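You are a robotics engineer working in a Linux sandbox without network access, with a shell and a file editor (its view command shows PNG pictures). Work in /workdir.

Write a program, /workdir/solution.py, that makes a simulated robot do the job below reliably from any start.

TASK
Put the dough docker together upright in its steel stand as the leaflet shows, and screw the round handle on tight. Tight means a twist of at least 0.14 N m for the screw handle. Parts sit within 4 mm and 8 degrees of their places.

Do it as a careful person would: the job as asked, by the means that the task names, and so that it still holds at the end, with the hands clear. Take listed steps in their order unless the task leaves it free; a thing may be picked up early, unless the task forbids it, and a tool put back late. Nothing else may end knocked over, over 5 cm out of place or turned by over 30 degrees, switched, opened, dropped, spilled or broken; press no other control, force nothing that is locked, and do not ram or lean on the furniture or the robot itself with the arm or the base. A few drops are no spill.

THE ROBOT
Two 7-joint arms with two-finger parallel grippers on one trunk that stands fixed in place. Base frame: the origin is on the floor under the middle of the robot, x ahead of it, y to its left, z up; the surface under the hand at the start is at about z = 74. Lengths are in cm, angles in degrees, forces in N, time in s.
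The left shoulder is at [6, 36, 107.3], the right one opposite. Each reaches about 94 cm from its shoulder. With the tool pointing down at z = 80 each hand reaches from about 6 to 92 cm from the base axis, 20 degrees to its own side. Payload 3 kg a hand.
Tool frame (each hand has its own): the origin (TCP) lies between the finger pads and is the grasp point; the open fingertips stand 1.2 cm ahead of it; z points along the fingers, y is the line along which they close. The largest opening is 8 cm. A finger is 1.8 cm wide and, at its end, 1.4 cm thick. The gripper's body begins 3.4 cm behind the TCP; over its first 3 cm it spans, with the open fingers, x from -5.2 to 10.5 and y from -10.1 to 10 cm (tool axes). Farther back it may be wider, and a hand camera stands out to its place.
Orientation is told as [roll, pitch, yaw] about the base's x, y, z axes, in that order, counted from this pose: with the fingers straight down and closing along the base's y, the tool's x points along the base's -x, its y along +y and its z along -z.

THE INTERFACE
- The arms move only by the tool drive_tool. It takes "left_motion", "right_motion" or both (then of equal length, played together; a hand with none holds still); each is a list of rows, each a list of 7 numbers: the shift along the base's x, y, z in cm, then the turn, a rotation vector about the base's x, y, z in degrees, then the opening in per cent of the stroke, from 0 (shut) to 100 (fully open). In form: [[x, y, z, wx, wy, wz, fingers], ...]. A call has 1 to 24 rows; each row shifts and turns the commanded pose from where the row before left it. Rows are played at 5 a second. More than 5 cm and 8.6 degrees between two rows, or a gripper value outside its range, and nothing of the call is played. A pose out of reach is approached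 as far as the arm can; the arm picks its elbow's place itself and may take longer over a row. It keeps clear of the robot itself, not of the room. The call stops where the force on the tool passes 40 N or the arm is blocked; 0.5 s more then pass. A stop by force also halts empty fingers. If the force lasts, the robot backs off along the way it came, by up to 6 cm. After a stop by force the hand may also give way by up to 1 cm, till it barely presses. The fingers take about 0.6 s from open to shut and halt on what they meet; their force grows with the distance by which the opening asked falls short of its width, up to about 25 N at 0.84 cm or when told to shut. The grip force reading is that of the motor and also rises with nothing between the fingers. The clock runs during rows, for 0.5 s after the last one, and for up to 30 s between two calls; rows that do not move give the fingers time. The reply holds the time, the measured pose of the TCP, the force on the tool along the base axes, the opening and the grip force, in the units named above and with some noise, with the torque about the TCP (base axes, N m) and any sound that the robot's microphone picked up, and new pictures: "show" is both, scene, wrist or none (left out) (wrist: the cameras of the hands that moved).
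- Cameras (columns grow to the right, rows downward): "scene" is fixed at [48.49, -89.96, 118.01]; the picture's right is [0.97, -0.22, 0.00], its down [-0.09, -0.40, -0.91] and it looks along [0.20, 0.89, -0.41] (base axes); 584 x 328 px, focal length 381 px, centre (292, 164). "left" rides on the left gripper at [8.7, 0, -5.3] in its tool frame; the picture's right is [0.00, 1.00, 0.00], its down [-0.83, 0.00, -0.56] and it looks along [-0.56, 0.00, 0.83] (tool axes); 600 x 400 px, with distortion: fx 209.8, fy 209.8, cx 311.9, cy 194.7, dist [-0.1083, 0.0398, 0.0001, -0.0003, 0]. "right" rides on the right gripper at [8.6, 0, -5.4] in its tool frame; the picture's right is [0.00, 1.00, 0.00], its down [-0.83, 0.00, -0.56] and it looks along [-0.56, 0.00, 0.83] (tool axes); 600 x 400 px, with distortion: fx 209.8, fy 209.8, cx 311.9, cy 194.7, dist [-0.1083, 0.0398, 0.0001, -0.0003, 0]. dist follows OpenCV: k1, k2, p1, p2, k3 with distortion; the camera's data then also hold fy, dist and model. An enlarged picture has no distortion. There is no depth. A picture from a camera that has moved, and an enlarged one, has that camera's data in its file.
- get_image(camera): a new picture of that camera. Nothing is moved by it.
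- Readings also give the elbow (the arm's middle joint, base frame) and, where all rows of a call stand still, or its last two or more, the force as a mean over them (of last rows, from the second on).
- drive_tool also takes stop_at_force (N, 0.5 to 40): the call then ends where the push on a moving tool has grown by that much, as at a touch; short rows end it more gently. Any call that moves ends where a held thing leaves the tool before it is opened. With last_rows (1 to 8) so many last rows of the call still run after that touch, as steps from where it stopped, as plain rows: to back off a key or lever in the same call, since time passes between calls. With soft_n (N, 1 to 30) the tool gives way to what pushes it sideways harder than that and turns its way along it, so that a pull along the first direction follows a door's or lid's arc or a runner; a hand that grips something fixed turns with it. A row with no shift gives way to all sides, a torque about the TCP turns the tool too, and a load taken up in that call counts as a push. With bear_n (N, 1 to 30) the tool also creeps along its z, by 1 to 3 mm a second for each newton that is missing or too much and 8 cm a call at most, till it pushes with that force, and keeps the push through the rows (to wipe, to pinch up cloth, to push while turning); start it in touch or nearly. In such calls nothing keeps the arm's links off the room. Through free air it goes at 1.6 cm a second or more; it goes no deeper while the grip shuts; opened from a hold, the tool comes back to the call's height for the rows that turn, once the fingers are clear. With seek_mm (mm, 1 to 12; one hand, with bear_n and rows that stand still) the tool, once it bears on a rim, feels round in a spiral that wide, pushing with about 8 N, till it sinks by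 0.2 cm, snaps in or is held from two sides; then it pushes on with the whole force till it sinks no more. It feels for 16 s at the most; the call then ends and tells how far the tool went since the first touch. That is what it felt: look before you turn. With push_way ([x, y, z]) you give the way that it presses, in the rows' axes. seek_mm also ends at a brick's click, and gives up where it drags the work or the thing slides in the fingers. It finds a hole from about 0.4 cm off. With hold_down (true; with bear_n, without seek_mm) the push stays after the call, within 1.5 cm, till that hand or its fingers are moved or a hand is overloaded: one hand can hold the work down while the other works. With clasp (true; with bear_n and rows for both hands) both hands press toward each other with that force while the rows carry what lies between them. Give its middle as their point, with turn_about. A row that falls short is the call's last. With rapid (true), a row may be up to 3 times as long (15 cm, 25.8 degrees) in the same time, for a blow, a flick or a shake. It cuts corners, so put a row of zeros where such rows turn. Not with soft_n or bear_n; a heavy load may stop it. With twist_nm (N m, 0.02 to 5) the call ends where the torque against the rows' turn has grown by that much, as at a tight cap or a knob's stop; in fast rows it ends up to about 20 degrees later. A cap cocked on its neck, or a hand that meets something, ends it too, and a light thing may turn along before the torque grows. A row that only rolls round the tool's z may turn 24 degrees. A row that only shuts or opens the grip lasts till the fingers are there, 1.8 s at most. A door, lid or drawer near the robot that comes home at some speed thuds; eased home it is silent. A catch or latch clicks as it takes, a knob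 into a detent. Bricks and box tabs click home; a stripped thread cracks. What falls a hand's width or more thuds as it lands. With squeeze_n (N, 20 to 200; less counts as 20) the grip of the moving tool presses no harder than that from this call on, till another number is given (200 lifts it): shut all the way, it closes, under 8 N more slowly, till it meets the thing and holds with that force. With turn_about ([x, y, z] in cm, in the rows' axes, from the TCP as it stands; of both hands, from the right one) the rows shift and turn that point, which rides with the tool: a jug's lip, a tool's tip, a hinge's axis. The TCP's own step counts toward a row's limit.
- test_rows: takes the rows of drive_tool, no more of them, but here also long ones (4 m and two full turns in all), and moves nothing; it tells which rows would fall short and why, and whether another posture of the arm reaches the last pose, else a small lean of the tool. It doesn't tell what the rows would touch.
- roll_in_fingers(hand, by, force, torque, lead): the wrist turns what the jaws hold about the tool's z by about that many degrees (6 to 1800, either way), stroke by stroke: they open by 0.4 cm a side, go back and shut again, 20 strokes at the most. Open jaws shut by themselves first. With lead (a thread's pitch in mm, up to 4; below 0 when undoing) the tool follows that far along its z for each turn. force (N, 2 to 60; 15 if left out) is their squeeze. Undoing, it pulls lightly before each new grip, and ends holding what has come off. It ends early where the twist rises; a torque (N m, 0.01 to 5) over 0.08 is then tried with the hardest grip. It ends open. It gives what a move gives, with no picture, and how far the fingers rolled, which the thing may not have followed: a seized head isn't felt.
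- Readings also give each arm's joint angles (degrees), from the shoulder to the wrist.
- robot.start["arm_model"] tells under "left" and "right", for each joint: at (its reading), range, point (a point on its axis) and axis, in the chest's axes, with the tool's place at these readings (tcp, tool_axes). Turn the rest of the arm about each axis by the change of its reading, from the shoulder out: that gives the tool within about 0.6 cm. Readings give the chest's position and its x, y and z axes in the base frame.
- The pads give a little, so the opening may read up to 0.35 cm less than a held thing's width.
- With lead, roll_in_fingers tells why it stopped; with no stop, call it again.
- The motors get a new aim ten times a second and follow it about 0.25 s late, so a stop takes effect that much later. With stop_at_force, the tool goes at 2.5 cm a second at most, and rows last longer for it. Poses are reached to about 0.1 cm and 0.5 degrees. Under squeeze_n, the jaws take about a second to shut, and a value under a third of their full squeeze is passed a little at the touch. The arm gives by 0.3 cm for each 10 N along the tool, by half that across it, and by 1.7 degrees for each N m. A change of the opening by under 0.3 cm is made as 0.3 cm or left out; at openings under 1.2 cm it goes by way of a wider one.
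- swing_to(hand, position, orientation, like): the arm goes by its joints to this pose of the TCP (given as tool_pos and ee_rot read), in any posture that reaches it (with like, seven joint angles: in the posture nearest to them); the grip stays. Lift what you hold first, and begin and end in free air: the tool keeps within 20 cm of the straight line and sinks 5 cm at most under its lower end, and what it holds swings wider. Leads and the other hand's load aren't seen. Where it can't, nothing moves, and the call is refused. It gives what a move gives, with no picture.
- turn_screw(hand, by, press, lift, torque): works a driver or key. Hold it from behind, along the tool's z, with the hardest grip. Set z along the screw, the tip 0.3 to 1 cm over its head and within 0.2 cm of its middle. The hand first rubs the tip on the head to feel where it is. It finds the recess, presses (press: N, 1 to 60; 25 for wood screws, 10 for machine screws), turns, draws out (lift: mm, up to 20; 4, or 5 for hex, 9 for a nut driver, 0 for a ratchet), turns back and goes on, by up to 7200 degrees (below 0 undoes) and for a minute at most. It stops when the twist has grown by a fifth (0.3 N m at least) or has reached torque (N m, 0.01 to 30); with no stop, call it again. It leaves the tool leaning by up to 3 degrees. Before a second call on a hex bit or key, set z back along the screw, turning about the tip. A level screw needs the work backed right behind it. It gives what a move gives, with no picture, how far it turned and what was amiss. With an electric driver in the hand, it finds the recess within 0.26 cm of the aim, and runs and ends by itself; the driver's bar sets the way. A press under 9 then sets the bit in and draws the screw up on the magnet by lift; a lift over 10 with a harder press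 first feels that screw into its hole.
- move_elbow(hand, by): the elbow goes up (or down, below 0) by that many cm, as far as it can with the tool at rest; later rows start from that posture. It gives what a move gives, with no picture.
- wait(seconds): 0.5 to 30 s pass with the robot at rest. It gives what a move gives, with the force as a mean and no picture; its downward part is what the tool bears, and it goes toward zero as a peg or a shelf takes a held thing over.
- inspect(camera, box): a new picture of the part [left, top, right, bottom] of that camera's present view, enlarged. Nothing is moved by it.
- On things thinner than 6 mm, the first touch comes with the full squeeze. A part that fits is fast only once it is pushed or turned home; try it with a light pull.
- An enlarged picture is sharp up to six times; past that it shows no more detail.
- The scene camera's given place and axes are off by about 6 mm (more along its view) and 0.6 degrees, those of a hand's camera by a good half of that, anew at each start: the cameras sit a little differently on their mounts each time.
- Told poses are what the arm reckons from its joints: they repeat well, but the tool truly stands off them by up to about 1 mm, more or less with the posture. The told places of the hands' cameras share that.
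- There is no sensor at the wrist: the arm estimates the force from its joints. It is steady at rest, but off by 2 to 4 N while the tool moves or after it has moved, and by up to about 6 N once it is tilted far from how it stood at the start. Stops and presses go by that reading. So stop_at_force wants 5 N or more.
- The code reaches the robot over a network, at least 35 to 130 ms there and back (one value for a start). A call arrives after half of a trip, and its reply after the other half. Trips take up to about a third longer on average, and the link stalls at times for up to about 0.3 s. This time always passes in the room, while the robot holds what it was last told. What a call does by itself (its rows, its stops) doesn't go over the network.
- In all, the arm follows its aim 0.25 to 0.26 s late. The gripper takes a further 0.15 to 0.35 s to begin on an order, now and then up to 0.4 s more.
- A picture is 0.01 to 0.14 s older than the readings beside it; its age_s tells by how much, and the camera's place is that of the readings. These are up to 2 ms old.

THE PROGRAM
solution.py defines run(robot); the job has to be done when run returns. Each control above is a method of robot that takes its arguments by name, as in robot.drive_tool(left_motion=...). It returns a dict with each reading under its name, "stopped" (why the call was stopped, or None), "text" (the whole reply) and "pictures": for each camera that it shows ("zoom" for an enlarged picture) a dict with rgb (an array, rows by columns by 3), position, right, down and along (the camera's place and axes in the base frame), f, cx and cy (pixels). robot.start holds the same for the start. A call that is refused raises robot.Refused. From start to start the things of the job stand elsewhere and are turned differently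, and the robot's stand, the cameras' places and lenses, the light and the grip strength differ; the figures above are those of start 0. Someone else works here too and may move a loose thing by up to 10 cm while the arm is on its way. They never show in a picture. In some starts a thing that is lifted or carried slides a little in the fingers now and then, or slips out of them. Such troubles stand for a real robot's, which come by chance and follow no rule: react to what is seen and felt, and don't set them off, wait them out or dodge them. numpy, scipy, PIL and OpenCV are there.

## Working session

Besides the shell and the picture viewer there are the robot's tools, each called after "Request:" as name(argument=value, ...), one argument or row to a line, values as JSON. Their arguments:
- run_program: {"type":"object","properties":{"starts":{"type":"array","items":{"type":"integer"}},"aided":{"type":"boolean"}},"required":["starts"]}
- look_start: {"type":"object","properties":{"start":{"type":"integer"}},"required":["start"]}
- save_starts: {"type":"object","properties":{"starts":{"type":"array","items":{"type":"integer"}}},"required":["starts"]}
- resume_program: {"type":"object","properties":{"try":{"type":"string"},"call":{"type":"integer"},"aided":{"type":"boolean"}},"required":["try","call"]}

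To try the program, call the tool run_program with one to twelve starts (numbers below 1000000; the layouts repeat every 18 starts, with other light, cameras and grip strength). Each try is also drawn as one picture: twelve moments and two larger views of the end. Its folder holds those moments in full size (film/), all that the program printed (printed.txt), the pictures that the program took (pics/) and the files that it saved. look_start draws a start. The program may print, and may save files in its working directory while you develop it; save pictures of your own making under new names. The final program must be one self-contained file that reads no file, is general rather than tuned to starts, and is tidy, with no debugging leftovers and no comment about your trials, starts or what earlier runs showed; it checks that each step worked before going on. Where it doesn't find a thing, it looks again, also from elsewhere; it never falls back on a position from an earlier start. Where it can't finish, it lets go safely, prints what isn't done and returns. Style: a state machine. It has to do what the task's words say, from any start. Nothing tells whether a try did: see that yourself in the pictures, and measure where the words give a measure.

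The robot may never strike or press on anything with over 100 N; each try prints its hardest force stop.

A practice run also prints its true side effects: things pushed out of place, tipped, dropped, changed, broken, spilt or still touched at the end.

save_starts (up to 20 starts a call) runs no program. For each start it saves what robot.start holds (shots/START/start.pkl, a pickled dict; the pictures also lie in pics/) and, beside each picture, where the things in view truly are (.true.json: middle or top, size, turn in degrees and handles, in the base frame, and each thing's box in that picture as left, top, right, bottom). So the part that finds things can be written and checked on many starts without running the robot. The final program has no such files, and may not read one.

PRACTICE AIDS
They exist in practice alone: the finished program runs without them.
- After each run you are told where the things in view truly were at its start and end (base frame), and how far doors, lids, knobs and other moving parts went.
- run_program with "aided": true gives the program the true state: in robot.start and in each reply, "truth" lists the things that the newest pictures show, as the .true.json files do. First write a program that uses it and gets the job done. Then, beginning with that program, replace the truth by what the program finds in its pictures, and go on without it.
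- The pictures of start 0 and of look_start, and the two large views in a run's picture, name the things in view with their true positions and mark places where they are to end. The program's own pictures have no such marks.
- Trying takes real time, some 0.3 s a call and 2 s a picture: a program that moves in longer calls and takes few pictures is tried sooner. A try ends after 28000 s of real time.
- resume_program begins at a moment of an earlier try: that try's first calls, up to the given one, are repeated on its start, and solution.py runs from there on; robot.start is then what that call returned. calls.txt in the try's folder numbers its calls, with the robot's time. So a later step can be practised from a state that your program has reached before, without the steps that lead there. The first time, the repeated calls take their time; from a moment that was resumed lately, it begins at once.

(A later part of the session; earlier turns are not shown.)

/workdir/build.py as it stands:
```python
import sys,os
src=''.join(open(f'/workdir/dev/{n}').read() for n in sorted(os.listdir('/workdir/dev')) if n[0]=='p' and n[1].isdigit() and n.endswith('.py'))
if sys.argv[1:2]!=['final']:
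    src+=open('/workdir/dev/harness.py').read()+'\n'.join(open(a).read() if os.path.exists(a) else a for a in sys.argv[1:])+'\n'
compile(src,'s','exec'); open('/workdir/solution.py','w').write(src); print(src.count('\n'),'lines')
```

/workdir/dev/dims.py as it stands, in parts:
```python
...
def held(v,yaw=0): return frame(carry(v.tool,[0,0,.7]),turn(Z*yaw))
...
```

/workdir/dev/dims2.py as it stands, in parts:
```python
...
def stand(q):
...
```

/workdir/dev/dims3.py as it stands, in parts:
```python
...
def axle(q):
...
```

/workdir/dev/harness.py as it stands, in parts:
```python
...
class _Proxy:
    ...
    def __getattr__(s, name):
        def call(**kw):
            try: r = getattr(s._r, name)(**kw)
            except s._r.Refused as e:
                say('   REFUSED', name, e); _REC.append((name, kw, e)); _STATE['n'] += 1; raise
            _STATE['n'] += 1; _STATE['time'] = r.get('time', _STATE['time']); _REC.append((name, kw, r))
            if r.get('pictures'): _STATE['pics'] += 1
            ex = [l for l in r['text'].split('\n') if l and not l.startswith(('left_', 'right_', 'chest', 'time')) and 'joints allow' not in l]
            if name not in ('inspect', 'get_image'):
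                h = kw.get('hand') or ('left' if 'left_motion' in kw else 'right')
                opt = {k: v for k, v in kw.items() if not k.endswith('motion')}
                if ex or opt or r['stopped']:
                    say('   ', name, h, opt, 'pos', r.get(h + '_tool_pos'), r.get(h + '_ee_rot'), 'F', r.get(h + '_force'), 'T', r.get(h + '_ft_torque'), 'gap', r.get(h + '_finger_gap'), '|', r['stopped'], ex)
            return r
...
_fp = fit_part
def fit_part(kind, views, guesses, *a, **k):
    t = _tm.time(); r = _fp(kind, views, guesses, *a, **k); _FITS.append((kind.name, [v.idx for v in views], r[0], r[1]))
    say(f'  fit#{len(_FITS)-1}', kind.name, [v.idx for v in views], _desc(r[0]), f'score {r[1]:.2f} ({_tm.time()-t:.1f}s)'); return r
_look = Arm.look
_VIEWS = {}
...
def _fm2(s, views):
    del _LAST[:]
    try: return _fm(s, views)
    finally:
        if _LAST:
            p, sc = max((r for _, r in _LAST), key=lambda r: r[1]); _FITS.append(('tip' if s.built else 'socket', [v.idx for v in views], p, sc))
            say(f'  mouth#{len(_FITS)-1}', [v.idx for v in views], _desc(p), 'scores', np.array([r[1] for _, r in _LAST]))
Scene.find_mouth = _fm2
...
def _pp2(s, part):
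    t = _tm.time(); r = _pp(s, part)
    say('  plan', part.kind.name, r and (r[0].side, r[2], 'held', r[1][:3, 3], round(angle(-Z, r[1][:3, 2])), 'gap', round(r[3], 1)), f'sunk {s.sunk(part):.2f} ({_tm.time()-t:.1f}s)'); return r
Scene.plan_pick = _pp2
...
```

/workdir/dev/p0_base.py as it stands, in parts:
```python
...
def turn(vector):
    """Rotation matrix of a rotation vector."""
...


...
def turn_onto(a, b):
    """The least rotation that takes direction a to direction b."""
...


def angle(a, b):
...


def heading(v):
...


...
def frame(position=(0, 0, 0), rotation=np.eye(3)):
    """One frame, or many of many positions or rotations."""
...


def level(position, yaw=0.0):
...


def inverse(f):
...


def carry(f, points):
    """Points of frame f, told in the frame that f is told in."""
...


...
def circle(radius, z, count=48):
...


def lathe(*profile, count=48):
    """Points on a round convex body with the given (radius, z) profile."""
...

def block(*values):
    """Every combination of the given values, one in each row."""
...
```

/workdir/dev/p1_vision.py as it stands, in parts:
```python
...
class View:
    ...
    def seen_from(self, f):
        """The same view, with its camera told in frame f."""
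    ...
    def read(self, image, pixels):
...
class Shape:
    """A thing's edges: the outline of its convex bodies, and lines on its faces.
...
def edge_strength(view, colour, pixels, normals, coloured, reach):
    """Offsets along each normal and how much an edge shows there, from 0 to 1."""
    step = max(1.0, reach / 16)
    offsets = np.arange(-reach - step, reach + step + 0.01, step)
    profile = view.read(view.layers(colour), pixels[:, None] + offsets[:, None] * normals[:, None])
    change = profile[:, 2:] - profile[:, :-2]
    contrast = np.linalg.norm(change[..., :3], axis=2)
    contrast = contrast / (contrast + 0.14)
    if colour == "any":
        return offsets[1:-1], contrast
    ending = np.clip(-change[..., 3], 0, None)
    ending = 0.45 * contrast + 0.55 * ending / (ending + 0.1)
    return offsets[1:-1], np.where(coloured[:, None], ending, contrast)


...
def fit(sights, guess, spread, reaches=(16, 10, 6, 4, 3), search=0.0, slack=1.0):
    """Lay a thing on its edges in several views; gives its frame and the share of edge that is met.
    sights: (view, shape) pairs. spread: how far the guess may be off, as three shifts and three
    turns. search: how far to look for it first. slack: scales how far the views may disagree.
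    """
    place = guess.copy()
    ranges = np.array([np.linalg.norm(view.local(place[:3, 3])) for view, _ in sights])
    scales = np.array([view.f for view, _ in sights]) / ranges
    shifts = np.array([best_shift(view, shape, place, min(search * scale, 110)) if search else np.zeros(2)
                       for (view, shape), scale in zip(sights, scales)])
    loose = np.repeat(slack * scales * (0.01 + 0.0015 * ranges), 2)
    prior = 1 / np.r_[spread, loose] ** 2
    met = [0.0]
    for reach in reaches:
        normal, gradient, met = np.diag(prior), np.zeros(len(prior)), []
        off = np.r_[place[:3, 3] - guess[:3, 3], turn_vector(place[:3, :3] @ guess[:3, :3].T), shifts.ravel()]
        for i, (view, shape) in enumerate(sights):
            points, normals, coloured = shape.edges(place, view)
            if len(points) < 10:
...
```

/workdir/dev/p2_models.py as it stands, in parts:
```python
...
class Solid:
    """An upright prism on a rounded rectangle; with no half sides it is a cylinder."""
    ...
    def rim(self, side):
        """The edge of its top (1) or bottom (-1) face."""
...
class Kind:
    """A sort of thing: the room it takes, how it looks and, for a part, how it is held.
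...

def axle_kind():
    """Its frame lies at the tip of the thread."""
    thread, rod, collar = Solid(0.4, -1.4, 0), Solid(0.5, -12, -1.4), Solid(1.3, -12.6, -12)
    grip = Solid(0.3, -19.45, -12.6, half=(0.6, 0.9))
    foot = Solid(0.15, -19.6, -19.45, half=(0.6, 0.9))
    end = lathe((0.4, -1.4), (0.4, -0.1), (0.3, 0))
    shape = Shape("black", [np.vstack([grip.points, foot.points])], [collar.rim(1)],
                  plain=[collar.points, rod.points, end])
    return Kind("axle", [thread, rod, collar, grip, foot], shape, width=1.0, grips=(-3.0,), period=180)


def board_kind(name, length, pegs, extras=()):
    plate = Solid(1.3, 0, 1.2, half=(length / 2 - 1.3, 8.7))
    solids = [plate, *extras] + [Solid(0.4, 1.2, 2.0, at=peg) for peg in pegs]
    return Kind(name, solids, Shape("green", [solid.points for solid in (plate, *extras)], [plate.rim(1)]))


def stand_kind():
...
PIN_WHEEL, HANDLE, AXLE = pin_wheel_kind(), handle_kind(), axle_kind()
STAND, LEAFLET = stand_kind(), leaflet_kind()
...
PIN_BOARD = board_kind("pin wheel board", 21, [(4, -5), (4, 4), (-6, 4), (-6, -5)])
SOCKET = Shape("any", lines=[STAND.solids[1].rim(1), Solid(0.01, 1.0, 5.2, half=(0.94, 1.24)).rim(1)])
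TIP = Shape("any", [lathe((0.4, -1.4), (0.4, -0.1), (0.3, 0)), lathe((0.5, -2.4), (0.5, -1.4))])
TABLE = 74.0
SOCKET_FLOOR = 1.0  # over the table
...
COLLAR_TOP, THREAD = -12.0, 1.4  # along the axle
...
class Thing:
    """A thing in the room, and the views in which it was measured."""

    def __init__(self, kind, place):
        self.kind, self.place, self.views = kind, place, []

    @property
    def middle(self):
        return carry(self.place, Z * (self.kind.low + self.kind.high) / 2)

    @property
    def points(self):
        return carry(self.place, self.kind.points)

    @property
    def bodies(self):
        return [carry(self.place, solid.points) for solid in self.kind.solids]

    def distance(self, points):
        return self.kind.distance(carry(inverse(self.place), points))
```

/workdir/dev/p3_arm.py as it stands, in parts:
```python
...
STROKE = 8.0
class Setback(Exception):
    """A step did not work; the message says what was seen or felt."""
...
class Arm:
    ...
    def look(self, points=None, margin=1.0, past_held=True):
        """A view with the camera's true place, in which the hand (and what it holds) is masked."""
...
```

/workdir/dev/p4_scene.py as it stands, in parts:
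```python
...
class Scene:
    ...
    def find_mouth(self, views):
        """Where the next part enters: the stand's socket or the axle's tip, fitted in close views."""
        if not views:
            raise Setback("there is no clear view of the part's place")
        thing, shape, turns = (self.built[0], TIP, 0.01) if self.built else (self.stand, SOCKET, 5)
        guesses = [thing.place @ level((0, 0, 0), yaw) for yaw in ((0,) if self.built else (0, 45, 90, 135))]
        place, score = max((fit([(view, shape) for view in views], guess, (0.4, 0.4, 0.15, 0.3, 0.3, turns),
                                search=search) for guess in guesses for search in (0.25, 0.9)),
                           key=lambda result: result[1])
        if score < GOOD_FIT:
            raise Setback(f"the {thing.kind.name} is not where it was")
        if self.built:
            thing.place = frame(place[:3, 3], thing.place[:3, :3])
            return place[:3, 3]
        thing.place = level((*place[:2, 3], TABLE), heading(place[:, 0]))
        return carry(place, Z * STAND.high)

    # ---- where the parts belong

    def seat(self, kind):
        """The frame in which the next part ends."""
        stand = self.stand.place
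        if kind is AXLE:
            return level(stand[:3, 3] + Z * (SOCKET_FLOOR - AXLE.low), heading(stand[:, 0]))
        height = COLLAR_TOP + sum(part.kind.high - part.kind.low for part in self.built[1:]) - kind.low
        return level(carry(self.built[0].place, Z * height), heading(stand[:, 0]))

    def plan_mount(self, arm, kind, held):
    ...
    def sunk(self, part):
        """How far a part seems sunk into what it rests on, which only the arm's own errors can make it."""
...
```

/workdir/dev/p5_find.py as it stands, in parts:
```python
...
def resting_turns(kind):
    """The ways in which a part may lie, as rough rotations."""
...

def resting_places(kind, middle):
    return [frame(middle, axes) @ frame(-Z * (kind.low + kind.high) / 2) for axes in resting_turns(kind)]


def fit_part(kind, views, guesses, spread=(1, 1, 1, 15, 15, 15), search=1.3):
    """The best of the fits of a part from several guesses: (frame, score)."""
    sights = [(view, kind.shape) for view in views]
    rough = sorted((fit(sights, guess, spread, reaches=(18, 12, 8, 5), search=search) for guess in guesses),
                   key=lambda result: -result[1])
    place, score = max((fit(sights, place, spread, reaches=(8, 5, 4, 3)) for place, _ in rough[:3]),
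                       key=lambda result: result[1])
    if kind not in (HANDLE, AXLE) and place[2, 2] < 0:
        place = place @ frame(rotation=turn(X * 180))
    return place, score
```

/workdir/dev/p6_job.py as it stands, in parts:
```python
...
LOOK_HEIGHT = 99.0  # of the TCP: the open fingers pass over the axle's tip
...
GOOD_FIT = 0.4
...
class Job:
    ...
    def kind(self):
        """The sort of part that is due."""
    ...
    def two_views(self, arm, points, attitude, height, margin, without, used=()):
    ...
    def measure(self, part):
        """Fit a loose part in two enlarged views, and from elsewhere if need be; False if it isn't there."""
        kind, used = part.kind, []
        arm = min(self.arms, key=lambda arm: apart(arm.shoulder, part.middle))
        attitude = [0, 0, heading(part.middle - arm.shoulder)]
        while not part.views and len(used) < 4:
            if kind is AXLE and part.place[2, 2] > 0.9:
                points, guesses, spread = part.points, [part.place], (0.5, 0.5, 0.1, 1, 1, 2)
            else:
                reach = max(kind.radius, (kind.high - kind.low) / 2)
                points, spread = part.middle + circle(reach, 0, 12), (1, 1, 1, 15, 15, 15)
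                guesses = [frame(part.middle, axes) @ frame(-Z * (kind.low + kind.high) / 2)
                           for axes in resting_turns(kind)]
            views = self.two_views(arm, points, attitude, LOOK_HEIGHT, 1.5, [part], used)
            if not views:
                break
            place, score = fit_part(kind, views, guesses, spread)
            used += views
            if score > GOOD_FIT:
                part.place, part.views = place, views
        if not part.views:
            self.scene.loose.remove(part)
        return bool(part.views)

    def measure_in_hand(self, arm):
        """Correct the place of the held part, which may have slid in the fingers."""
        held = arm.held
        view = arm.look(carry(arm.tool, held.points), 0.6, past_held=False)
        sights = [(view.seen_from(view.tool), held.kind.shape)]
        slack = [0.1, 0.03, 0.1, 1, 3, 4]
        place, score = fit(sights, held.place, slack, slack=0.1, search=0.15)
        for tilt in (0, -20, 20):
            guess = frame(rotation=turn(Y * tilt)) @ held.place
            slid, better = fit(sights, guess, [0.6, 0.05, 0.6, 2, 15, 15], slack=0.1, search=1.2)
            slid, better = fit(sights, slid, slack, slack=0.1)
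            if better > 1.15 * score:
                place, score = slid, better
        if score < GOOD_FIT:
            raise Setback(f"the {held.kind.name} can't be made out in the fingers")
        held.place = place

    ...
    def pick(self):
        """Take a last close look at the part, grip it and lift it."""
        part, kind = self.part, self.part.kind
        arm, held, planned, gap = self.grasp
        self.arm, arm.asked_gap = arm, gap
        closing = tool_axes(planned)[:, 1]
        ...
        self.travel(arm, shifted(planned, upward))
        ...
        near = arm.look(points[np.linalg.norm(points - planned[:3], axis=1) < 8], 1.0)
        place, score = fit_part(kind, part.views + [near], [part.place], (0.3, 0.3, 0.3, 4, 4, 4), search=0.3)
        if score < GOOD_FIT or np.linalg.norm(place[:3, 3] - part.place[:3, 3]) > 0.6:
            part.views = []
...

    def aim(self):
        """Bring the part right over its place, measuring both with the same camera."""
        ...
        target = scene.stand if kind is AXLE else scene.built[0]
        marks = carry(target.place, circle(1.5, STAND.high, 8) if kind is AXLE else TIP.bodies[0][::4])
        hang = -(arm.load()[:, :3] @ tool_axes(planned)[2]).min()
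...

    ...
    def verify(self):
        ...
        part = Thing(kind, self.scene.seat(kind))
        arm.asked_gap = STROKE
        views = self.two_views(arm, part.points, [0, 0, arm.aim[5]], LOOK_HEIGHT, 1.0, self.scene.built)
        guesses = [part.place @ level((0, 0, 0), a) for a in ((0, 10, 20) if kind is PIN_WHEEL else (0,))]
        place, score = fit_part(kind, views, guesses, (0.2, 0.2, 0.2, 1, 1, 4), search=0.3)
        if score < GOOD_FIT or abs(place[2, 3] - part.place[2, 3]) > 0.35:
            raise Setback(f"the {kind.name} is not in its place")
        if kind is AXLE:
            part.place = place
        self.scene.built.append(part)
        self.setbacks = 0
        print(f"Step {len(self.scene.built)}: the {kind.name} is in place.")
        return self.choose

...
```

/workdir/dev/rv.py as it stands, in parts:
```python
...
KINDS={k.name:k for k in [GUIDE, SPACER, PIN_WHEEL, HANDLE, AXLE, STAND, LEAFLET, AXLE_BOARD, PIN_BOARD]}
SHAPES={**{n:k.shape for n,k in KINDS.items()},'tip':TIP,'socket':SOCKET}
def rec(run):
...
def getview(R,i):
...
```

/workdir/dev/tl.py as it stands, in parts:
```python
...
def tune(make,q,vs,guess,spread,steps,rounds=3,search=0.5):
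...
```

View /tmp/m.png

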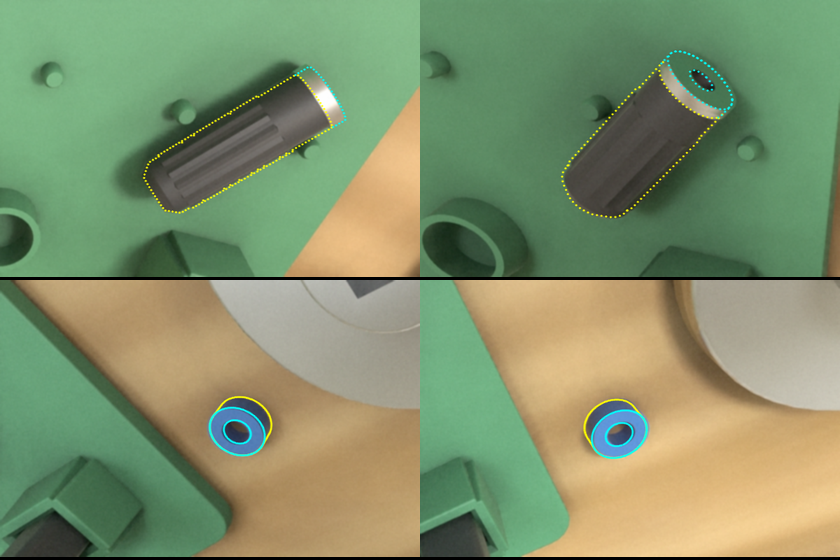

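```bash
cd /workdir
python3 - <<'E'
s=open('dev/p1_vision.py').read()
s=s.replace("(0.01 + 0.0015 * ranges)","(0.005 + 0.0025 * ranges)")
open('dev/p1_vision.py','w').write(s)
s=open('dev/p5_find.py').read()
s=s.replace('''def resting_places(kind, middle):
    return [frame(middle, axes) @ frame(-Z * (kind.low + kind.high) / 2) for axes in resting_turns(kind)]


''','')
s+='''def fit_resting(kind, views, middle):
    """Fit a part that lies anyhow near a point: (frame, score)."""
    best, half = (None, -1), Z * (kind.low + kind.high) / 2
    for _ in range(4):
        guesses = [frame(middle, axes) @ frame(-half) for axes in resting_turns(kind)]
        if kind is HANDLE and best[0] is not None:
            guesses += [best[0] @ frame(Z * slide, turn(X * flip)) for slide in (-0.5, 0, 0.5) for flip in (0, 180)]
        found = fit_part(kind, views, guesses)
        if found[1] < best[1] + 0.01:
            break
        best, middle = found, carry(found[0], half)
    return best


'''
open('dev/p5_find.py','w').write(s)
s=open('dev/p6_job.py').read()
a=s.index("            if kind is AXLE and part.place[2, 2] > 0.9:"); b=s.index("            used += views")
s=s[:a]+'''            standing = kind is AXLE and part.place[2, 2] > 0.9
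            points = part.points if standing else part.middle + circle(max(kind.radius, (kind.high - kind.low) / 2), 0)
            views = self.two_views(arm, points, attitude, LOOK_HEIGHT, 1.8, [part], used)
            if not views:
                break
            place, score = (fit_part(kind, views, [part.place], (0.5, 0.5, 0.1, 1, 1, 0.5)) if standing
                            else fit_resting(kind, views, part.middle))
'''+s[b:]
s=s.replace('''        place, score = fit_part(kind, part.views + [near], [part.place], (0.3, 0.3, 0.3, 4, 4, 4), search=0.3)
''','''        rested = frame(Z * self.scene.sunk(part)) @ part.place
        spread = (0.3, 0.3, 0.05, 1, 1, 0.5) if kind is AXLE else (0.3, 0.3, 0.05, 3, 3, 3)
        place, score = fit_part(kind, part.views + [near], [rested], spread, search=0.4)
''')
open('dev/p6_job.py','w').write(s)
E
python3 build.py "STOP_AT=lambda j,n: n=='screw' or j.setbacks>1"
```

```text
1496 lines
```

Request:
run_program(
  starts=[4],
  aided=true,
)

```text
start 4: the program ran to its end; ended at 258 s after 222 calls; force stops 0; side effects: docker pins is still touched; picture: runs/008_start4/film.png
truly, at the start (base frame, cm): docker axle middle [70.5, -22.0, 85.0], turned -90.0 degrees; guide wheel middle [66.5, -37.2, 75.7], turned -178.0 degrees; pin wheel middle [57.5, 16.1, 75.9], turned -81.0 degrees; spacer middle [65.4, -21.0, 75.7], turned 59.0 degrees; pin wheel middle [48.3, 27.0, 74.7], turned 89.0 degrees; spacer middle [58.5, -22.8, 75.7], turned 105.0 degrees; pin wheel middle [74.0, 16.4, 75.9], turned 159.0 degrees; spacer middle [74.0, -35.5, 75.7], turned -21.0 degrees; pin wheel middle [63.1, 30.4, 75.9], turned -37.0 degrees; guide wheel middle [45.5, -31.7, 74.5], turned 164.0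 degrees; screw handle middle [59.8, -33.3, 76.4], turned 36.0 degrees; pin wheel board middle [62.6, 22.0, 75.0], turned -81.0 degrees; docker stand middle [64.5, -3.5, 76.6], turned -90.0 degrees; axle board middle [63.5, -27.5, 76.1], turned -90.0 degrees; docker leaflet middle [90.0, 1.8, 87.3], turned -88.0 degrees
truly, at the end (base frame, cm): docker axle middle [64.5, -3.5, 84.8], turned -91.0 degrees; guide wheel middle [64.4, -3.5, 83.1], turned -148.0 degrees; pin wheel middle [66.0, -0.5, 98.1], turned -120.0 degrees; spacer middle [64.5, -3.5, 85.5], turned 88.0 degrees; pin wheel middle [48.3, 27.0, 74.7], turned 89.0 degrees; spacer middle [58.5, -22.8, 75.7], turned 105.0 degrees; pin wheel middle [64.5, -3.5, 84.3], turned 120.0 degrees; spacer middle [64.5, -3.5, 87.9], turned 31.0 degrees; pin wheel middle [64.5, -3.5, 86.7], turned -91.0 degrees; guide wheel middle [45.5, -31.7, 74.5], turned 164.0 degrees; screw handle middle [59.9, -33.4, 76.4], turned -49.0 degrees; docker stand middle [64.5, -3.5, 76.6], turned -90.0 degrees; docker leaflet middle [90.0, 1.8, 87.3], turned -88.0 degrees; pin wheel board middle [62.6, 22.0, 75.0], turned -81.0 degrees; axle board middle [63.5, -27.5, 76.1], turned -90.0 degrees
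Step 1: the axle is in place.
Step 2: the guide wheel is in place.
Step 3: the pin wheel is in place.
Step 4: the spacer is in place.
Step 5: the pin wheel is in place.
Step 6: the spacer is in place.
Setback: the pin wheel can't be made out in the fingers.
Setback: the pin wheel can't be made out in the fingers.
```

```bash
cd /workdir; cut -c1-250 runs/008_start4/log.txt | grep -v STATE | head -90
```

```text
[7 t7]   calib left [ 0.27 -0.23  0.18] [0.39 0.01 0.  ] score 0.96
[13 t11]   calib right [-0.08  0.02  0.09] [-0.45  0.16  0.22] score 0.96
[30 t27]   views [14, 16, 18, 20, 23, 25, 27, 29] tones [ 0.25 -0.44  4.82  0.24 -0.41  4.78]
[30 t27]   fixtures stand [64.58 -3.59] 1.5 0.74; leaflet [80.06  1.53] 1.6 0.73; axle board [ 63.55 -27.55] -0.1 0.68; pin wheel board [62.72 21.86] 9.6 0.70
[30 t27]   loose axle [ 70.56 -22.06]; guide wheel [ 66.4 -37.6]; guide wheel [ 45.2 -31.6]; spacer [ 65.6 -21.2]; spacer [ 74.  -35.6]; spacer [ 58.4 -22.8]; pin wheel [74.  16.4]; pin wheel [63.2 30.4]; pin wheel [57.6 16. ]; pin wheel [47.6 26.8];
[34 t32]   fit#0 axle [31, 33] [ 70.53 -22.03  94.75] axis [-0.  0.  1.] tilt 0.1 yaw -0.5 score 0.66 (0.0s)
[38 t36]   fit#1 spacer [35, 37] [ 65.46 -21.01  75.73] axis [-0.02 -0.01  1.  ] tilt 1.3 yaw 1.5 score 0.92 (0.2s)
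[38 t36]   fit#2 spacer [35, 37] [ 65.46 -21.01  75.73] axis [-0.02 -0.01  1.  ] tilt 1.3 yaw 1.2 score 0.92 (0.2s)
[38 t36]   plan axle ('right', array([ 70.54, -22.03,  92.1 ,  -0.04,  -0.08,  14.54]), 'held', array([ 0. ,  0. , -2.7]), 0, 'gap', 2.8) sunk 0.05 (0.6s)
[40 t39]   fit#3 axle [31, 33, 39] [ 70.55 -22.    94.75] axis [-0.  0.  1.] tilt 0.1 yaw -0.8 score 0.66 (0.0s)
[42 t42]     drive_tool right {'stop_at_force': 10} pos [70.58, -22.01, 92.05] [-0.2, 0.0, 14.5] F [-0.2, -0.1, 2.1] T [-0.04, -0.08, 0.2] gap 2.8 | None []
[49 t48]   inhand#4 axle [48] [ 0.19  0.01 -2.55] moved [0.15 0.02 0.16] [ 0.02 -0.99 -2.44] scores [0.84 0.76 0.4  0.41] gap 0.96
[49 t48]   mouth#5 [45, 47] [64.66 -3.42 73.73] axis [0.01 0.01 1.  ] tilt 0.6 yaw -0.0 scores [0.68 0.68 0.48 0.48 0.45 0.45 0.46 0.46]
[55 t56]     drive_tool right {'stop_at_force': 7} pos [64.8, -3.38, 91.87] [-0.3, 0.9, 12.6] F [-1.0, 0.2, 1.2] T [0.01, -0.02, 0.13] gap 0.96 | None []
[61 t62]   fit#6 axle [58, 60] [64.47 -3.53 94.57] axis [-0.  0.  1.] tilt 0.2 yaw -4.8 score 0.58 (0.0s)
[65 t66]   fit#7 guide wheel [62, 64] [ 66.51 -37.22  75.62] axis [-0.01 -0.    1.  ] tilt 0.4 yaw -0.4 score 0.87 (0.2s)
[65 t66]   fit#8 guide wheel [62, 64] [ 66.51 -37.22  75.62] axis [-0.01 -0.    1.  ] tilt 0.4 yaw -0.4 score 0.87 (0.2s)
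[65 t66]   plan guide wheel ('right', array([ 66.51, -37.22,  76.55,   0.19,  -0.4 ,  -0.42]), 'held', array([0.01, 0.  , 0.85]), 0, 'gap', 7.0) sunk 0.08 (0.6s)
[67 t69]   fit#9 guide wheel [62, 64, 66] [ 66.48 -37.22  75.68] axis [-0.01 -0.01  1.  ] tilt 0.6 yaw -0.3 score 0.85 (0.0s)
[71 t74]     drive_tool right {'stop_at_force': 10} pos [66.44, -37.26, 76.49] [0.6, -0.8, -0.3] F [-1.7, -0.1, 1.4] T [0.11, -0.3, 0.19] gap 7.0 | None []
[78 t81]   inhand#10 guide wheel [77] [-0.08 -0.01  0.89] moved [-0.05 -0.01  0.09] [0.41 0.38 0.49] scores [0.85 0.85 0.19 0.19] gap 5.1
[78 t81]   mouth#11 [74, 76] [64.44 -3.48 94.52] axis [-0.  0.  1.] tilt 0.1 yaw -4.8 scores [0.58 0.58]
[82 t87]     drive_tool right {'stop_at_force': 7} pos [64.39, -3.52, 92.63] [0.9, -0.6, 30.5] F [-0.6, 0.2, 1.4] T [0.02, -0.14, 0.19] gap 5.1 | None []
[88 t93]   fit#12 guide wheel [85, 87] [64.47 -3.46 83.  ] axis [-0.01 -0.    1.  ] tilt 0.4 yaw 2.9 score 0.80 (0.0s)
[93 t101]   fit#13 pin wheel [90, 92] [73.86 16.44 75.95] axis [-0.01 -0.    1.  ] tilt 0.4 yaw 9.5 score 0.80 (0.4s)
[93 t101]   fit#14 pin wheel [90, 92] [73.86 16.44 75.95] axis [-0.01 -0.    1.  ] tilt 0.4 yaw 9.5 score 0.80 (0.4s)
[93 t101]   plan pin wheel ('left', array([73.86, 16.44, 76.59,  0.12, -0.34, -5.54]), 'held', array([0. , 0. , 0.7]), 0, 'gap', 7.2) sunk -0.05 (0.2s)
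[95 t105]   fit#15 pin wheel [90, 92, 94] [73.91 16.43 75.87] axis [-0. -0.  1.] tilt 0.2 yaw 9.5 score 0.79 (0.1s)
[98 t108]     drive_tool left {'stop_at_force': 10} pos [73.89, 16.45, 76.54] [0.0, -0.1, -5.5] F [-1.6, 1.8, 1.6] T [-0.13, -0.02, 0.05] gap 7.2 | None []
[105 t116]   inhand#16 pin wheel [104] [-0.05 -0.03  0.5 ] moved [-0.03 -0.03 -0.17] [ 0.14  0.14 -0.1 ] scores [0.61 0.63 0.14 0.12] gap 5.26
[105 t116]   mouth#17 [101, 103] [64.47 -3.53 94.55] axis [ 0. -0.  1.] tilt 0.2 yaw -4.8 scores [0.53 0.53]
[111 t124]     drive_tool left {'stop_at_force': 7} pos [64.41, -3.45, 92.25] [0.2, -0.3, -45.2] F [-1.2, 2.8, 0.9] T [-0.37, -0.09, 0.02] gap 5.26 | None []
[117 t130]   fit#18 pin wheel [114, 116] [64.4  -3.5  84.24] axis [-0.  0.  1.] tilt 0.1 yaw 29.9 score 0.68 (0.1s)
[117 t130]   plan spacer ('right', array([ 65.47, -21.02,  76.57,   0.79,  -1.08,   1.53]), 'held', array([0.02, 0.  , 0.85]), 0, 'gap', 4.0) sunk -0.02 (0.5s)
[120 t136]   fit#19 spacer [35, 37, 119] [ 65.4  -21.02  75.69] axis [-0.01 -0.01  1.  ] tilt 0.8 yaw 0.6 score 0.91 (0.0s)
[123 t140]     drive_tool right {'stop_at_force': 10} pos [65.44, -20.93, 76.63] [0.5, -0.8, 0.5] F [0.7, 0.5, 0.6] T [-0.1, -0.01, 0.22] gap 4.0 | None []
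[130 t146]   inhand#20 spacer [129] [0.05 0.   0.92] moved [-0.01  0.   -0.02] [ 0.62  0.68 -1.67] scores [0.82 0.81 0.26 0.27] gap 2.03
[130 t146]   mouth#21 [126, 128] [64.46 -3.5  94.55] axis [-0. -0.  1.] tilt 0.1 yaw -4.8 scores [0.59 0.59]
[136 t154]     drive_tool right {'stop_at_force': 7} pos [64.56, -3.51, 92.68] [0.5, -1.0, 28.4] F [0.1, 0.6, 0.7] T [0.02, -0.1, 0.12] gap 2.03 | None []
[142 t160]   fit#22 spacer [139, 141] [64.55 -3.5  85.29] axis [-0.01 -0.01  1.  ] tilt 0.8 yaw 0.4 score 0.68 (0.0s)
[147 t167]   fit#23 pin wheel [144, 146] [62.94 30.35 76.06] axis [-0. -0.  1.] tilt 0.1 yaw -7.0 score 0.80 (0.5s)
[147 t167]   fit#24 pin wheel [144, 146] [62.93 30.35 76.07] axis [-0. -0.  1.] tilt 0.1 yaw 23.0 score 0.79 (0.5s)
[147 t167]   plan pin wheel ('left', array([62.94, 30.35, 76.59,  0.02, -0.12,  7.96]), 'held', array([0. , 0. , 0.7]), 0, 'gap', 7.2) sunk -0.17 (0.3s)
[149 t170]   fit#25 pin wheel [144, 146, 148] [62.97 30.44 75.93] axis [-0. -0.  1.] tilt 0.2 yaw -7.0 score 0.78 (0.1s)
[151 t173]     drive_tool left {'stop_at_force': 10} pos [62.96, 30.5, 76.51] [-0.4, -0.2, 7.9] F [0.4, 1.5, 2.1] T [-0.18, 0.12, 0.04] gap 7.15 | None []
[158 t181]   inhand#26 pin wheel [157] [-0.07 -0.04  0.59] moved [-0.06 -0.04  0.  ] [-0.31  0.21  0.08] scores [0.65 0.65 0.17 0.15] gap 5.27
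[158 t181]   mouth#27 [154, 156] [64.46 -3.53 94.56] axis [ 0. -0.  1.] tilt 0.2 yaw -4.8 scores [0.55 0.49]
[164 t188]     drive_tool left {'stop_at_force': 7} pos [64.39, -3.47, 92.34] [-0.7, 0.1, -45.1] F [0.2, 2.9, -0.8] T [-0.32, 0.01, 0.06] gap 5.27 | None []
[170 t194]   fit#28 pin wheel [167, 169] [64.4  -3.43 86.71] axis [-0.  0.  1.] tilt 0.1 yaw 29.7 score 0.52 (0.1s)
[175 t202]   fit#29 spacer [172, 174] [ 74.09 -35.5   75.56] axis [-0.01 -0.    1.  ] tilt 0.3 yaw -4.7 score 0.93 (0.2s)
[175 t202]   fit#30 spacer [172, 174] [ 74.09 -35.5   75.56] axis [-0. -0.  1.] tilt 0.3 yaw -4.4 score 0.93 (0.2s)
[175 t202]   plan spacer ('right', array([ 74.09, -35.5 ,  76.54,   0.08,  -0.29,  -4.68]), 'held', array([ 0.  , -0.  ,  0.85]), 0, 'gap', 4.0) sunk 0.13 (0.5s)
[177 t205]   fit#31 spacer [172, 174, 176] [ 74.01 -35.52  75.61] axis [-0.01 -0.    1.  ] tilt 0.5 yaw -5.0 score 0.93 (0.0s)
[180 t209]     drive_tool right {'stop_at_force': 10} pos [73.97, -35.53, 76.49] [0.3, -0.3, -5.1] F [-1.5, 0.9, 2.8] T [-0.19, -0.19, 0.27] gap 4.0 | None []
[187 t216]   inhand#32 spacer [186] [-0.04  0.02  0.81] moved [-0.02  0.02 -0.07] [-0.22  0.74  0.04] scores [0.84 0.84 0.2  0.13] gap 2.09
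[187 t216]   mouth#33 [183, 185] [64.5  -3.52 94.52] axis [-0.  0.  1.] tilt 0.1 yaw -4.8 scores [0.57 0.57]
[193 t223]     drive_tool right {'stop_at_force': 7} pos [64.4, -3.55, 92.52] [-0.1, -0.6, 30.1] F [0.3, 0.7, 2.1] T [-0.07, -0.16, 0.26] gap 2.1 | None []
[199 t229]   fit#34 spacer [196, 198] [64.54 -3.51 87.73] axis [-0.01 -0.01  1.  ] tilt 0.7 yaw 1.1 score 0.69 (0.0s)
[204 t236]   fit#35 pin wheel [201, 203] [57.35 16.02 76.05] axis [-0. -0.  1.] tilt 0.2 yaw 9.4 score 0.80 (0.5s)
[204 t236]   fit#36 pin wheel [201, 203] [57.35 16.02 76.05] axis [-0. -0.  1.] tilt 0.2 yaw 9.4 score 0.79 (0.5s)
[204 t236]   plan pin wheel ('right', array([57.35, 16.02, 76.6 , -0.16, -0.15, 54.39]), 'held', array([0. , 0. , 0.7]), 0, 'gap', 7.2) sunk -0.15 (0.5s)
[207 t244]   fit#37 pin wheel [201, 203, 206] [57.39 15.98 75.98] axis [-0. -0.  1.] tilt 0.2 yaw 9.3 score 0.74 (0.1s)
[209 t247]     drive_tool right {'stop_at_force': 10} pos [57.34, 16.01, 76.62] [-0.1, -0.4, 53.9] F [0.9, 0.8, 2.3] T [-0.06, 0.04, 0.21] gap 7.2 | None []
[216 t254]   inhand#38 pin wheel [215] [-0.    0.    0.64] moved [0. 0. 0.] [0. 0. 0.] scores [0.35 0.33 0.1  0.14] gap 5.26
[216 t254] SETBACK the pin wheel can't be made out in the fingers
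[222 t258]   inhand#39 pin wheel [221] [-0.    0.    0.64] moved [0. 0. 0.] [0. 0. 0.] scores [0.35 0.34 0.1  0.13] gap 5.26
[222 t258] SETBACK the pin wheel can't be made out in the fingers
```

```bash
cd /workdir; python3 dev/rv.py 008 4 0.66 f38 f16 f4 l6 f5 f17 f11 f28
```

```text
(no output)
```

View /tmp/m.png

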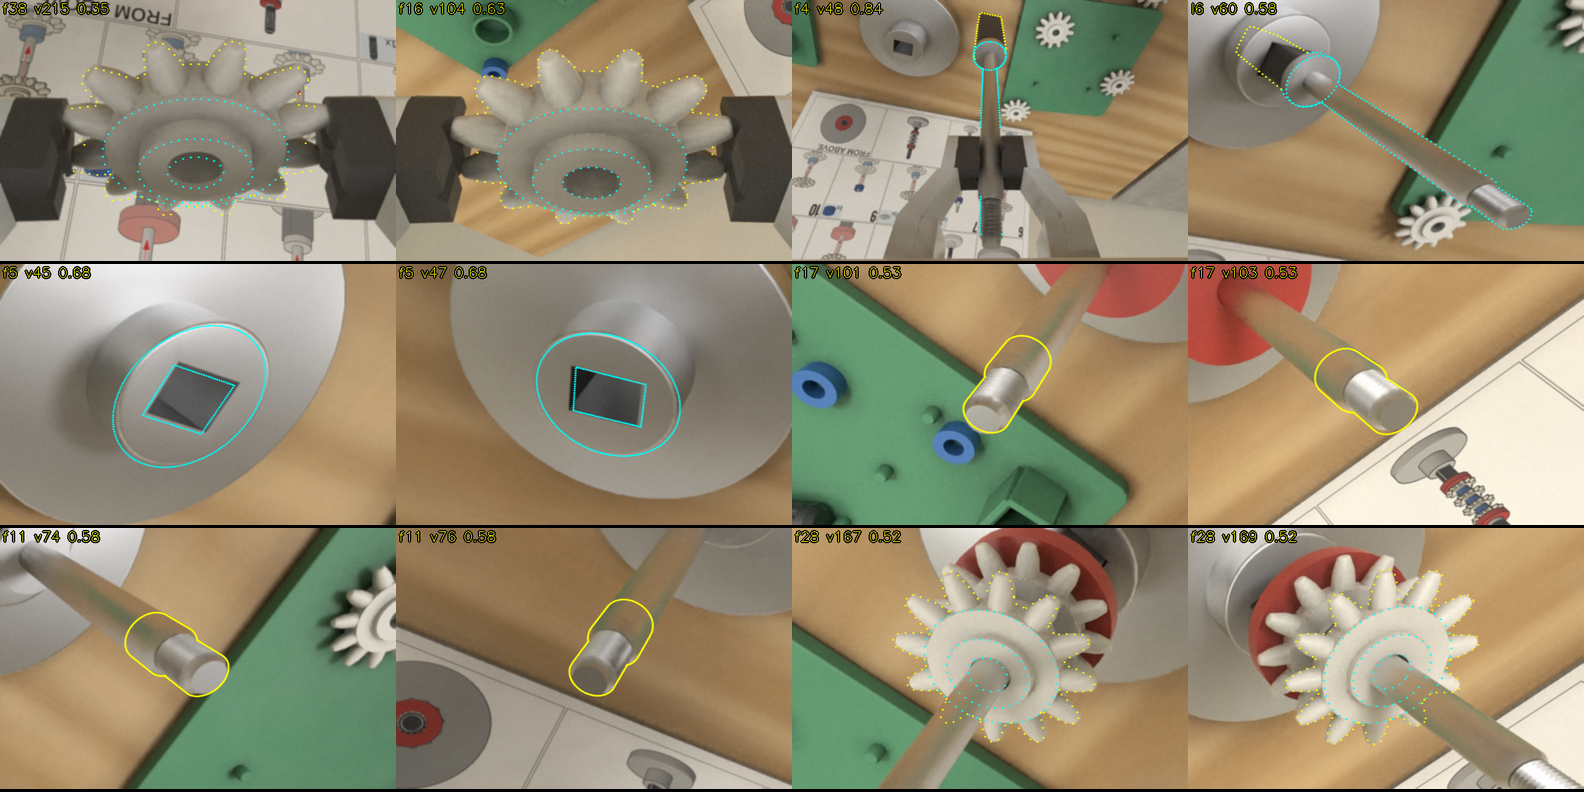

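```bash
cd /workdir
python3 - <<'E'
s=open('dev/p1_vision.py').read()
s=s.replace('''    ending = np.clip(-change[..., 3], 0, None)
    ending = 0.45 * contrast + 0.55 * ending / (ending + 0.1)
    return offsets[1:-1], np.where(coloured[:, None], ending, contrast)
''','''    ending = np.clip(-change[..., 3], 0, None)
    share = (coloured * (0.55 - 0.4 * profile[:, -1, 3]))[:, None]
    return offsets[1:-1], (1 - share) * contrast + share * ending / (ending + 0.1)
''')
open('dev/p1_vision.py','w').write(s)
s=open('dev/p2_models.py').read()
a=s.index("def axle_kind"); b=s.index("def board_kind")
s=s[:a]+'''def axle_kind():
    """Its frame lies at the tip of the thread."""
    solids = [Solid(0.4, -1.4, 0), Solid(0.5, -12, -1.4), Solid(1.3, -12.6, -12), Solid(0.3, -19.6, -12.6, half=(0.6, 0.9))]
    return Kind("axle", solids, axle_shape(-19.6), width=1.0, grips=(-3.0,), period=180)


def axle_shape(lowest):
    """The axle from its tip down to where it is hidden."""
    collar, thread = Solid(1.3, -12.6, -12), lathe((0.4, -1.4), (0.4, -0.1), (0.3, 0))
    rod = Solid(0.5, max(lowest, -12), -1.4).points
    if lowest > -12.1:
        return Shape("any", [thread, rod], [Solid(0.3, -1, 0).rim(1)])
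    grip = np.vstack([Solid(radius, z, -12.6, half=(0.6, 0.9)).points for radius, z in ((0.3, lowest + 0.15), (0.15, lowest))])
    return Shape("black", [grip], [collar.rim(1)], plain=[collar.points, rod, thread])


'''+s[b:]
s=s.replace('''TIP = Shape("any", [lathe((0.4, -1.4), (0.4, -0.1), (0.3, 0)), lathe((0.5, -2.4), (0.5, -1.4))])
''','')
open('dev/p2_models.py','w').write(s)
s=open('dev/rv.py').read().replace("'tip':TIP","'tip':axle_shape(-6)"); open('dev/rv.py','w').write(s)
E
cat > dev/t3.py <<'E'
exec(open('/workdir/dev/rv.py').read())
R=rec('008'); F=R['fits']
V=[getview(R,i) for i in F[5][1]]
def sock(q): return Shape('any',lines=[Solid(q[0],1,5.2).rim(1),Solid(.01,1,5.2,half=(q[1],q[2])).rim(1)])
q,b,P=tune(sock,(2.45,.94,1.24),[V],[level((64.5,-3.5,74))],[.4,.4,.15,.05,.05,5],[.04,.02,.02],search=.3); print(q,b,P[0][:3,3],heading(P[0][:,0]))
for k in(38,16,26,10,20):
    f=F[k]; v=getview(R,f[1][0]); kind=KINDS[f[0]]; h=inverse(v.tool)@f[4]; S=[(v.seen_from(v.tool),kind.shape)]
    p,s=fit(S,h,[.1,.03,.1,1,3,4],slack=.1,search=.15); bad=[fit(S,frame((d,0,e))@h,[.1,.03,.1,1,3,4],slack=.1)[1] for d,e in((.5,0),(0,.6),(-.5,0),(.4,-.4))]
    print(f[0],p[:3,3],round(s,2),np.array(bad))
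for k,low in((11,-12),(17,-11),(21,-9.6),(27,-8.6),(33,-7.2)):
    f=F[k]; S=[(getview(R,i),axle_shape(max(low,-7))) for i in f[1]]
    for d in((0,0,0),(.25,.2,0),(-.6,.5,0)):
        p,s=fit(S,frame(d)@f[2],(.4,.4,.15,.5,.5,.01),search=.25 if d[0]>-.5 else .9); print(k,p[:3,3],p[:2,2],round(s,2),end=' | ')
    print()
E
python3 dev/t3.py; ls runs/008_start4 | tr '\n' ' '; sed -n '208,214p' runs/008_start4/calls.txt | cut -c1-150
```

```text
[2.57 0.94 1.25] 0.6880917275962808 [64.605 -3.415 73.841] -0.008015054722420152
pin wheel [-0.057  0.003  0.776] 0.58 [0.228 0.097 0.138 0.191]
pin wheel [-0.054 -0.036  0.501] 0.65 [0.089 0.086 0.646 0.65 ]
pin wheel [-0.066 -0.038  0.586] 0.68 [0.118 0.086 0.089 0.425]
guide wheel [-0.076 -0.013  0.892] 0.85 [0.425 0.062 0.058 0.323]
spacer [0.053 0.002 0.916] 0.82 [0.135 0.031 0.132 0.811]
11 [64.448 -3.483 94.561] [-0.003 -0.002] 0.65 | 11 [64.477 -3.521 94.66 ] [-0.005  0.002] 0.54 | 11 [64.456 -3.498 94.61 ] [-0.004  0.001] 0.56 | 
17 [64.455 -3.513 94.635] [ 0.005 -0.001] 0.61 | 17 [64.483 -3.474 94.558] [ 0.004 -0.003] 0.53 | 17 [64.342 -3.235 94.376] [-0.003  0.003] 0.02 | 
21 [64.468 -3.496 94.586] [-0.002 -0.002] 0.61 | 21 [64.469 -3.495 94.584] [-0.002 -0.002] 0.61 | 21 [64.17  -3.068 94.49 ] [-0.006 -0.   ] 0.03 | 
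27 [64.45  -3.516 94.62 ] [ 0.004 -0.   ] 0.64 | 27 [64.484 -3.464 94.563] [ 0.003 -0.003] 0.51 | 27 [64.551 -3.209 94.248] [-0.04  -0.002] 0.06 | 
33 [64.491 -3.534 94.597] [0.001 0.   ] 0.66 | 33 [64.495 -3.531 94.591] [-0.001  0.001] 0.63 | 33 [64.051 -3.545 94.785] [-0.012  0.008] 0.05 | 
calls.txt ck_0030.pkl ck_0044.pkl ck_0061.pkl ck_0073.pkl ck_0088.pkl ck_0100.pkl ck_0117.pkl ck_0125.pkl ck_0142.pkl ck_0153.pkl ck_0170.pkl ck_0182.pkl ck_0199.pkl ck_0211.pkl ck_0216.pkl ck_0217.pkl ck_0222.pkl film film.png log.txt pics printed.txt rec.pkl solution.py 208 245.2 s drive_tool
209 246.8 s drive_tool
210 248.5 s drive_tool
211 250.1 s drive_tool
212 252.4 s drive_tool
213 252.6 s inspect
214 254.0 s drive_tool
```

```bash
cd /workdir
python3 - <<'E'
s=open('dev/p2_models.py').read()
s=s.replace("SOCKET = Shape(\"any\", lines=[STAND.solids[1].rim(1), Solid(0.01, 1.0, 5.2, half=(0.94, 1.24)).rim(1)])",
"SOCKET = Shape(\"any\", lines=[Solid(2.57, 2, 5.2).rim(1), Solid(0.01, 1, 5.2, half=(0.94, 1.24)).rim(1)])\nSTANDING_AXLE = axle_shape(-15.4)")
open('dev/p2_models.py','w').write(s)
s=open('dev/p5_find.py').read()
s=s.replace('''    sights = [(view, kind.shape) for view in views]
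''','''    standing = kind is AXLE and guesses[0][2, 2] > 0.9
    sights = [(view, STANDING_AXLE if standing else kind.shape) for view in views]
''')
open('dev/p5_find.py','w').write(s)
s=open('dev/p4_scene.py').read()
a=s.index("        thing, shape, turns = (self.built[0]"); b=s.index("        if score < GOOD_FIT:")
s=s[:a]+'''        if self.built:
            thing, shape = self.built[0], axle_shape(max(self.stack_top, -6))
            guesses = [frame(off) @ thing.place for off in block((0, -0.4, 0.4), (0, -0.4, 0.4), (0,))]
            spread, search = (0.3, 0.3, 0.1, 0.5, 0.5, 0.01), 0.25
        else:
            thing, shape = self.stand, SOCKET
            guesses = [thing.place @ level((0, 0, 0), yaw) for yaw in range(0, 180, 30)]
            spread, search = (0.4, 0.4, 0.08, 0.05, 0.05, 10), 0.8
        place, score = max((fit([(view, shape) for view in views], guess, spread, search=search) for guess in guesses),
                           key=lambda result: result[1])
'''+s[b:]
s=s.replace('''    def seat(self, kind):''','''    @property
    def stack_top(self):
        """How high the stack reaches, along the axle."""
        return COLLAR_TOP + sum(part.kind.high - part.kind.low for part in self.built[1:])

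    def seat(self, kind):''')
s=s.replace('''        height = COLLAR_TOP + sum(part.kind.high - part.kind.low for part in self.built[1:]) - kind.low
        return level(carry(self.built[0].place, Z * height), heading(stand[:, 0]))
''','''        return level(carry(self.built[0].place, Z * (self.stack_top - kind.low)), heading(stand[:, 0]))
''')
s=s.replace('''            thing.place = frame(place[:3, 3], thing.place[:3, :3])
''','''            foot = carry(self.stand.place, Z * SOCKET_FLOOR)
            thing.place = frame(place[:3, 3], turn_onto(Z, place[:3, 3] - foot) @ self.stand.place[:3, :3])
''')
open('dev/p4_scene.py','w').write(s)
s=open('dev/p6_job.py').read()
s=s.replace("TIP.bodies[0][::4])","AXLE.solids[0].points[::4])")
s=s.replace('''        view = arm.look(carry(arm.tool, held.points), 0.6, past_held=False)
''','''        far = held.kind.points[:, 2] < (-10 if held.kind is AXLE else np.inf)
        view = arm.look(carry(arm.tool, held.points[far]), 0.7, past_held=False)
''').replace("slack = [0.1, 0.03, 0.1, 1, 3, 4]","slack = [0.1, 0.03, 0.1, 1, 3, 1 if held.kind is AXLE else 4]")
s=s.replace("if better > 1.15 * score:","if better > 1.25 * score:")
a=s.index("        arm.asked_gap = STROKE\n        views = self.two_views(arm, part.points"); b=s.index("        if kind is AXLE:\n            part.place = place")
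s=s[:a]+'''        arm.asked_gap = STROKE
        guesses = [part.place @ level((0, 0, 0), a) for a in ((0, 10, 20) if kind is PIN_WHEEL else (0,))]
        for quick in (True, False)[kind is AXLE:]:
            views = ([arm.look(part.points)] if quick else
                     self.two_views(arm, part.points, [0, 0, arm.aim[5]], LOOK_HEIGHT, 1.0, self.scene.built))
            place, score = fit_part(kind, views, guesses, (0.1, 0.1, 0.2, 1, 1, 0.5 if kind is AXLE else 4), search=0.3)
            if score > GOOD_FIT and abs(place[2, 3] - part.place[2, 3]) < 0.35:
                break
        else:
            raise Setback(f"the {kind.name} is not in its place")
'''+s[b:]
open('dev/p6_job.py','w').write(s)
s=open('dev/harness.py').read()
s=s.replace("'scores', np.array([r[1] for _, r in _LAST]))","f'score {sc:.2f}')")
s=s.replace("def fit_part(kind, views, guesses, *a, **k):\n    t = _tm.time(); r = _fp(kind, views, guesses, *a, **k); _FITS","def fit_part(kind, views, guesses, *a, **k):\n    t = _tm.time(); r = _fp(kind, views, guesses, *a, **k)\n    if _FITS and _FITS[-1][1] == [v.idx for v in views] and abs(_FITS[-1][3] - r[1]) < .015: return r\n    _FITS")
s=s.replace("""r and (r[0].side, r[2], 'held', r[1][:3, 3], round(angle(-Z, r[1][:3, 2])), 'gap', round(r[3], 1))""","""r and f'{r[0].side} {r[2]} held {r[1][:3, 3]} tau {angle(-Z, r[1][:3, 2]):.0f} gap {r[3]:.1f}'""")
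s=s.replace("if ex or opt or r['stopped']:","if ex or r['stopped'] or set(opt) - {'stop_at_force'}:")
open('dev/harness.py','w').write(s)
E
python3 build.py "STOP_AT=lambda j,n: n=='screw' or j.setbacks>1" "RESUME='/workdir/runs/008_start4/ck_0211.pkl'"
```

```text
1520 lines
```

Request:
resume_program(
  try="008_start4",
  call=211,
  aided=true,
)

```text
start 4: the program ran to its end; ended at 426 s after 138 calls; force stops 0; side effects: none; picture: runs/009_start4/film.png
truly, at the start (base frame, cm): docker axle middle [70.5, -22.0, 85.0], turned -90.0 degrees; guide wheel middle [66.5, -37.2, 75.7], turned -178.0 degrees; pin wheel middle [57.5, 16.1, 75.9], turned -81.0 degrees; spacer middle [65.4, -21.0, 75.7], turned 59.0 degrees; pin wheel middle [48.3, 27.0, 74.7], turned 89.0 degrees; spacer middle [58.5, -22.8, 75.7], turned 105.0 degrees; pin wheel middle [74.0, 16.4, 75.9], turned 159.0 degrees; spacer middle [74.0, -35.5, 75.7], turned -21.0 degrees; pin wheel middle [63.1, 30.4, 75.9], turned -37.0 degrees; guide wheel middle [45.5, -31.7, 74.5], turned 164.0 degrees; screw handle middle [59.8, -33.3, 76.4], turned 36.0 degrees; pin wheel board middle [62.6, 22.0, 75.0], turned -81.0 degrees; docker stand middle [64.5, -3.5, 76.6], turned -90.0 degrees; axle board middle [63.5, -27.5, 76.1], turned -90.0 degrees; docker leaflet middle [90.0, 1.8, 87.3], turned -88.0 degrees
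truly, at the end (base frame, cm): docker axle middle [64.5, -3.5, 84.8], turned -91.0 degrees; guide wheel middle [64.4, -3.5, 83.1], turned -147.0 degrees; pin wheel middle [64.5, -3.5, 89.0], turned -120.0 degrees; spacer middle [64.5, -3.5, 85.5], turned 89.0 degrees; pin wheel middle [64.5, -3.6, 91.4], turned 0.0 degrees; spacer middle [64.5, -3.5, 90.2], turned 125.0 degrees; pin wheel middle [64.5, -3.5, 84.3], turned 120.0 degrees; spacer middle [64.5, -3.6, 87.9], turned 31.0 degrees; pin wheel middle [64.5, -3.5, 86.7], turned -91.0 degrees; guide wheel middle [64.5, -3.5, 92.6], turned 150.0 degrees; screw handle middle [75.9, 42.4, 77.5], turned 71.0 degrees; docker stand middle [64.5, -3.5, 76.6], turned -90.0 degrees; axle board middle [63.5, -27.5, 76.1], turned -90.0 degrees; pin wheel board middle [62.6, 22.0, 75.0], turned -81.0 degrees
Step 7: the pin wheel is in place.
Step 8: the spacer is in place.
Step 9: the pin wheel is in place.
Step 10: the guide wheel is in place.
solution.py:924: UserWarning: Gimbal lock detected. Setting third angle to zero since it is not possible to uniquely determine all angles.
  onward[key] = self.plan_set_down(arm, kind, held)[0]
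solution.py:874: UserWarning: Gimbal lock detected. Setting third angle to zero since it is not possible to uniquely determine all angles.
  poses, cost = self.rate(arm, tools, finger_balls(kind.width, min(kind.width + 2, STROKE)))
Setback: no handle is in sight and within reach.
Setback: no handle is in sight and within reach.
```

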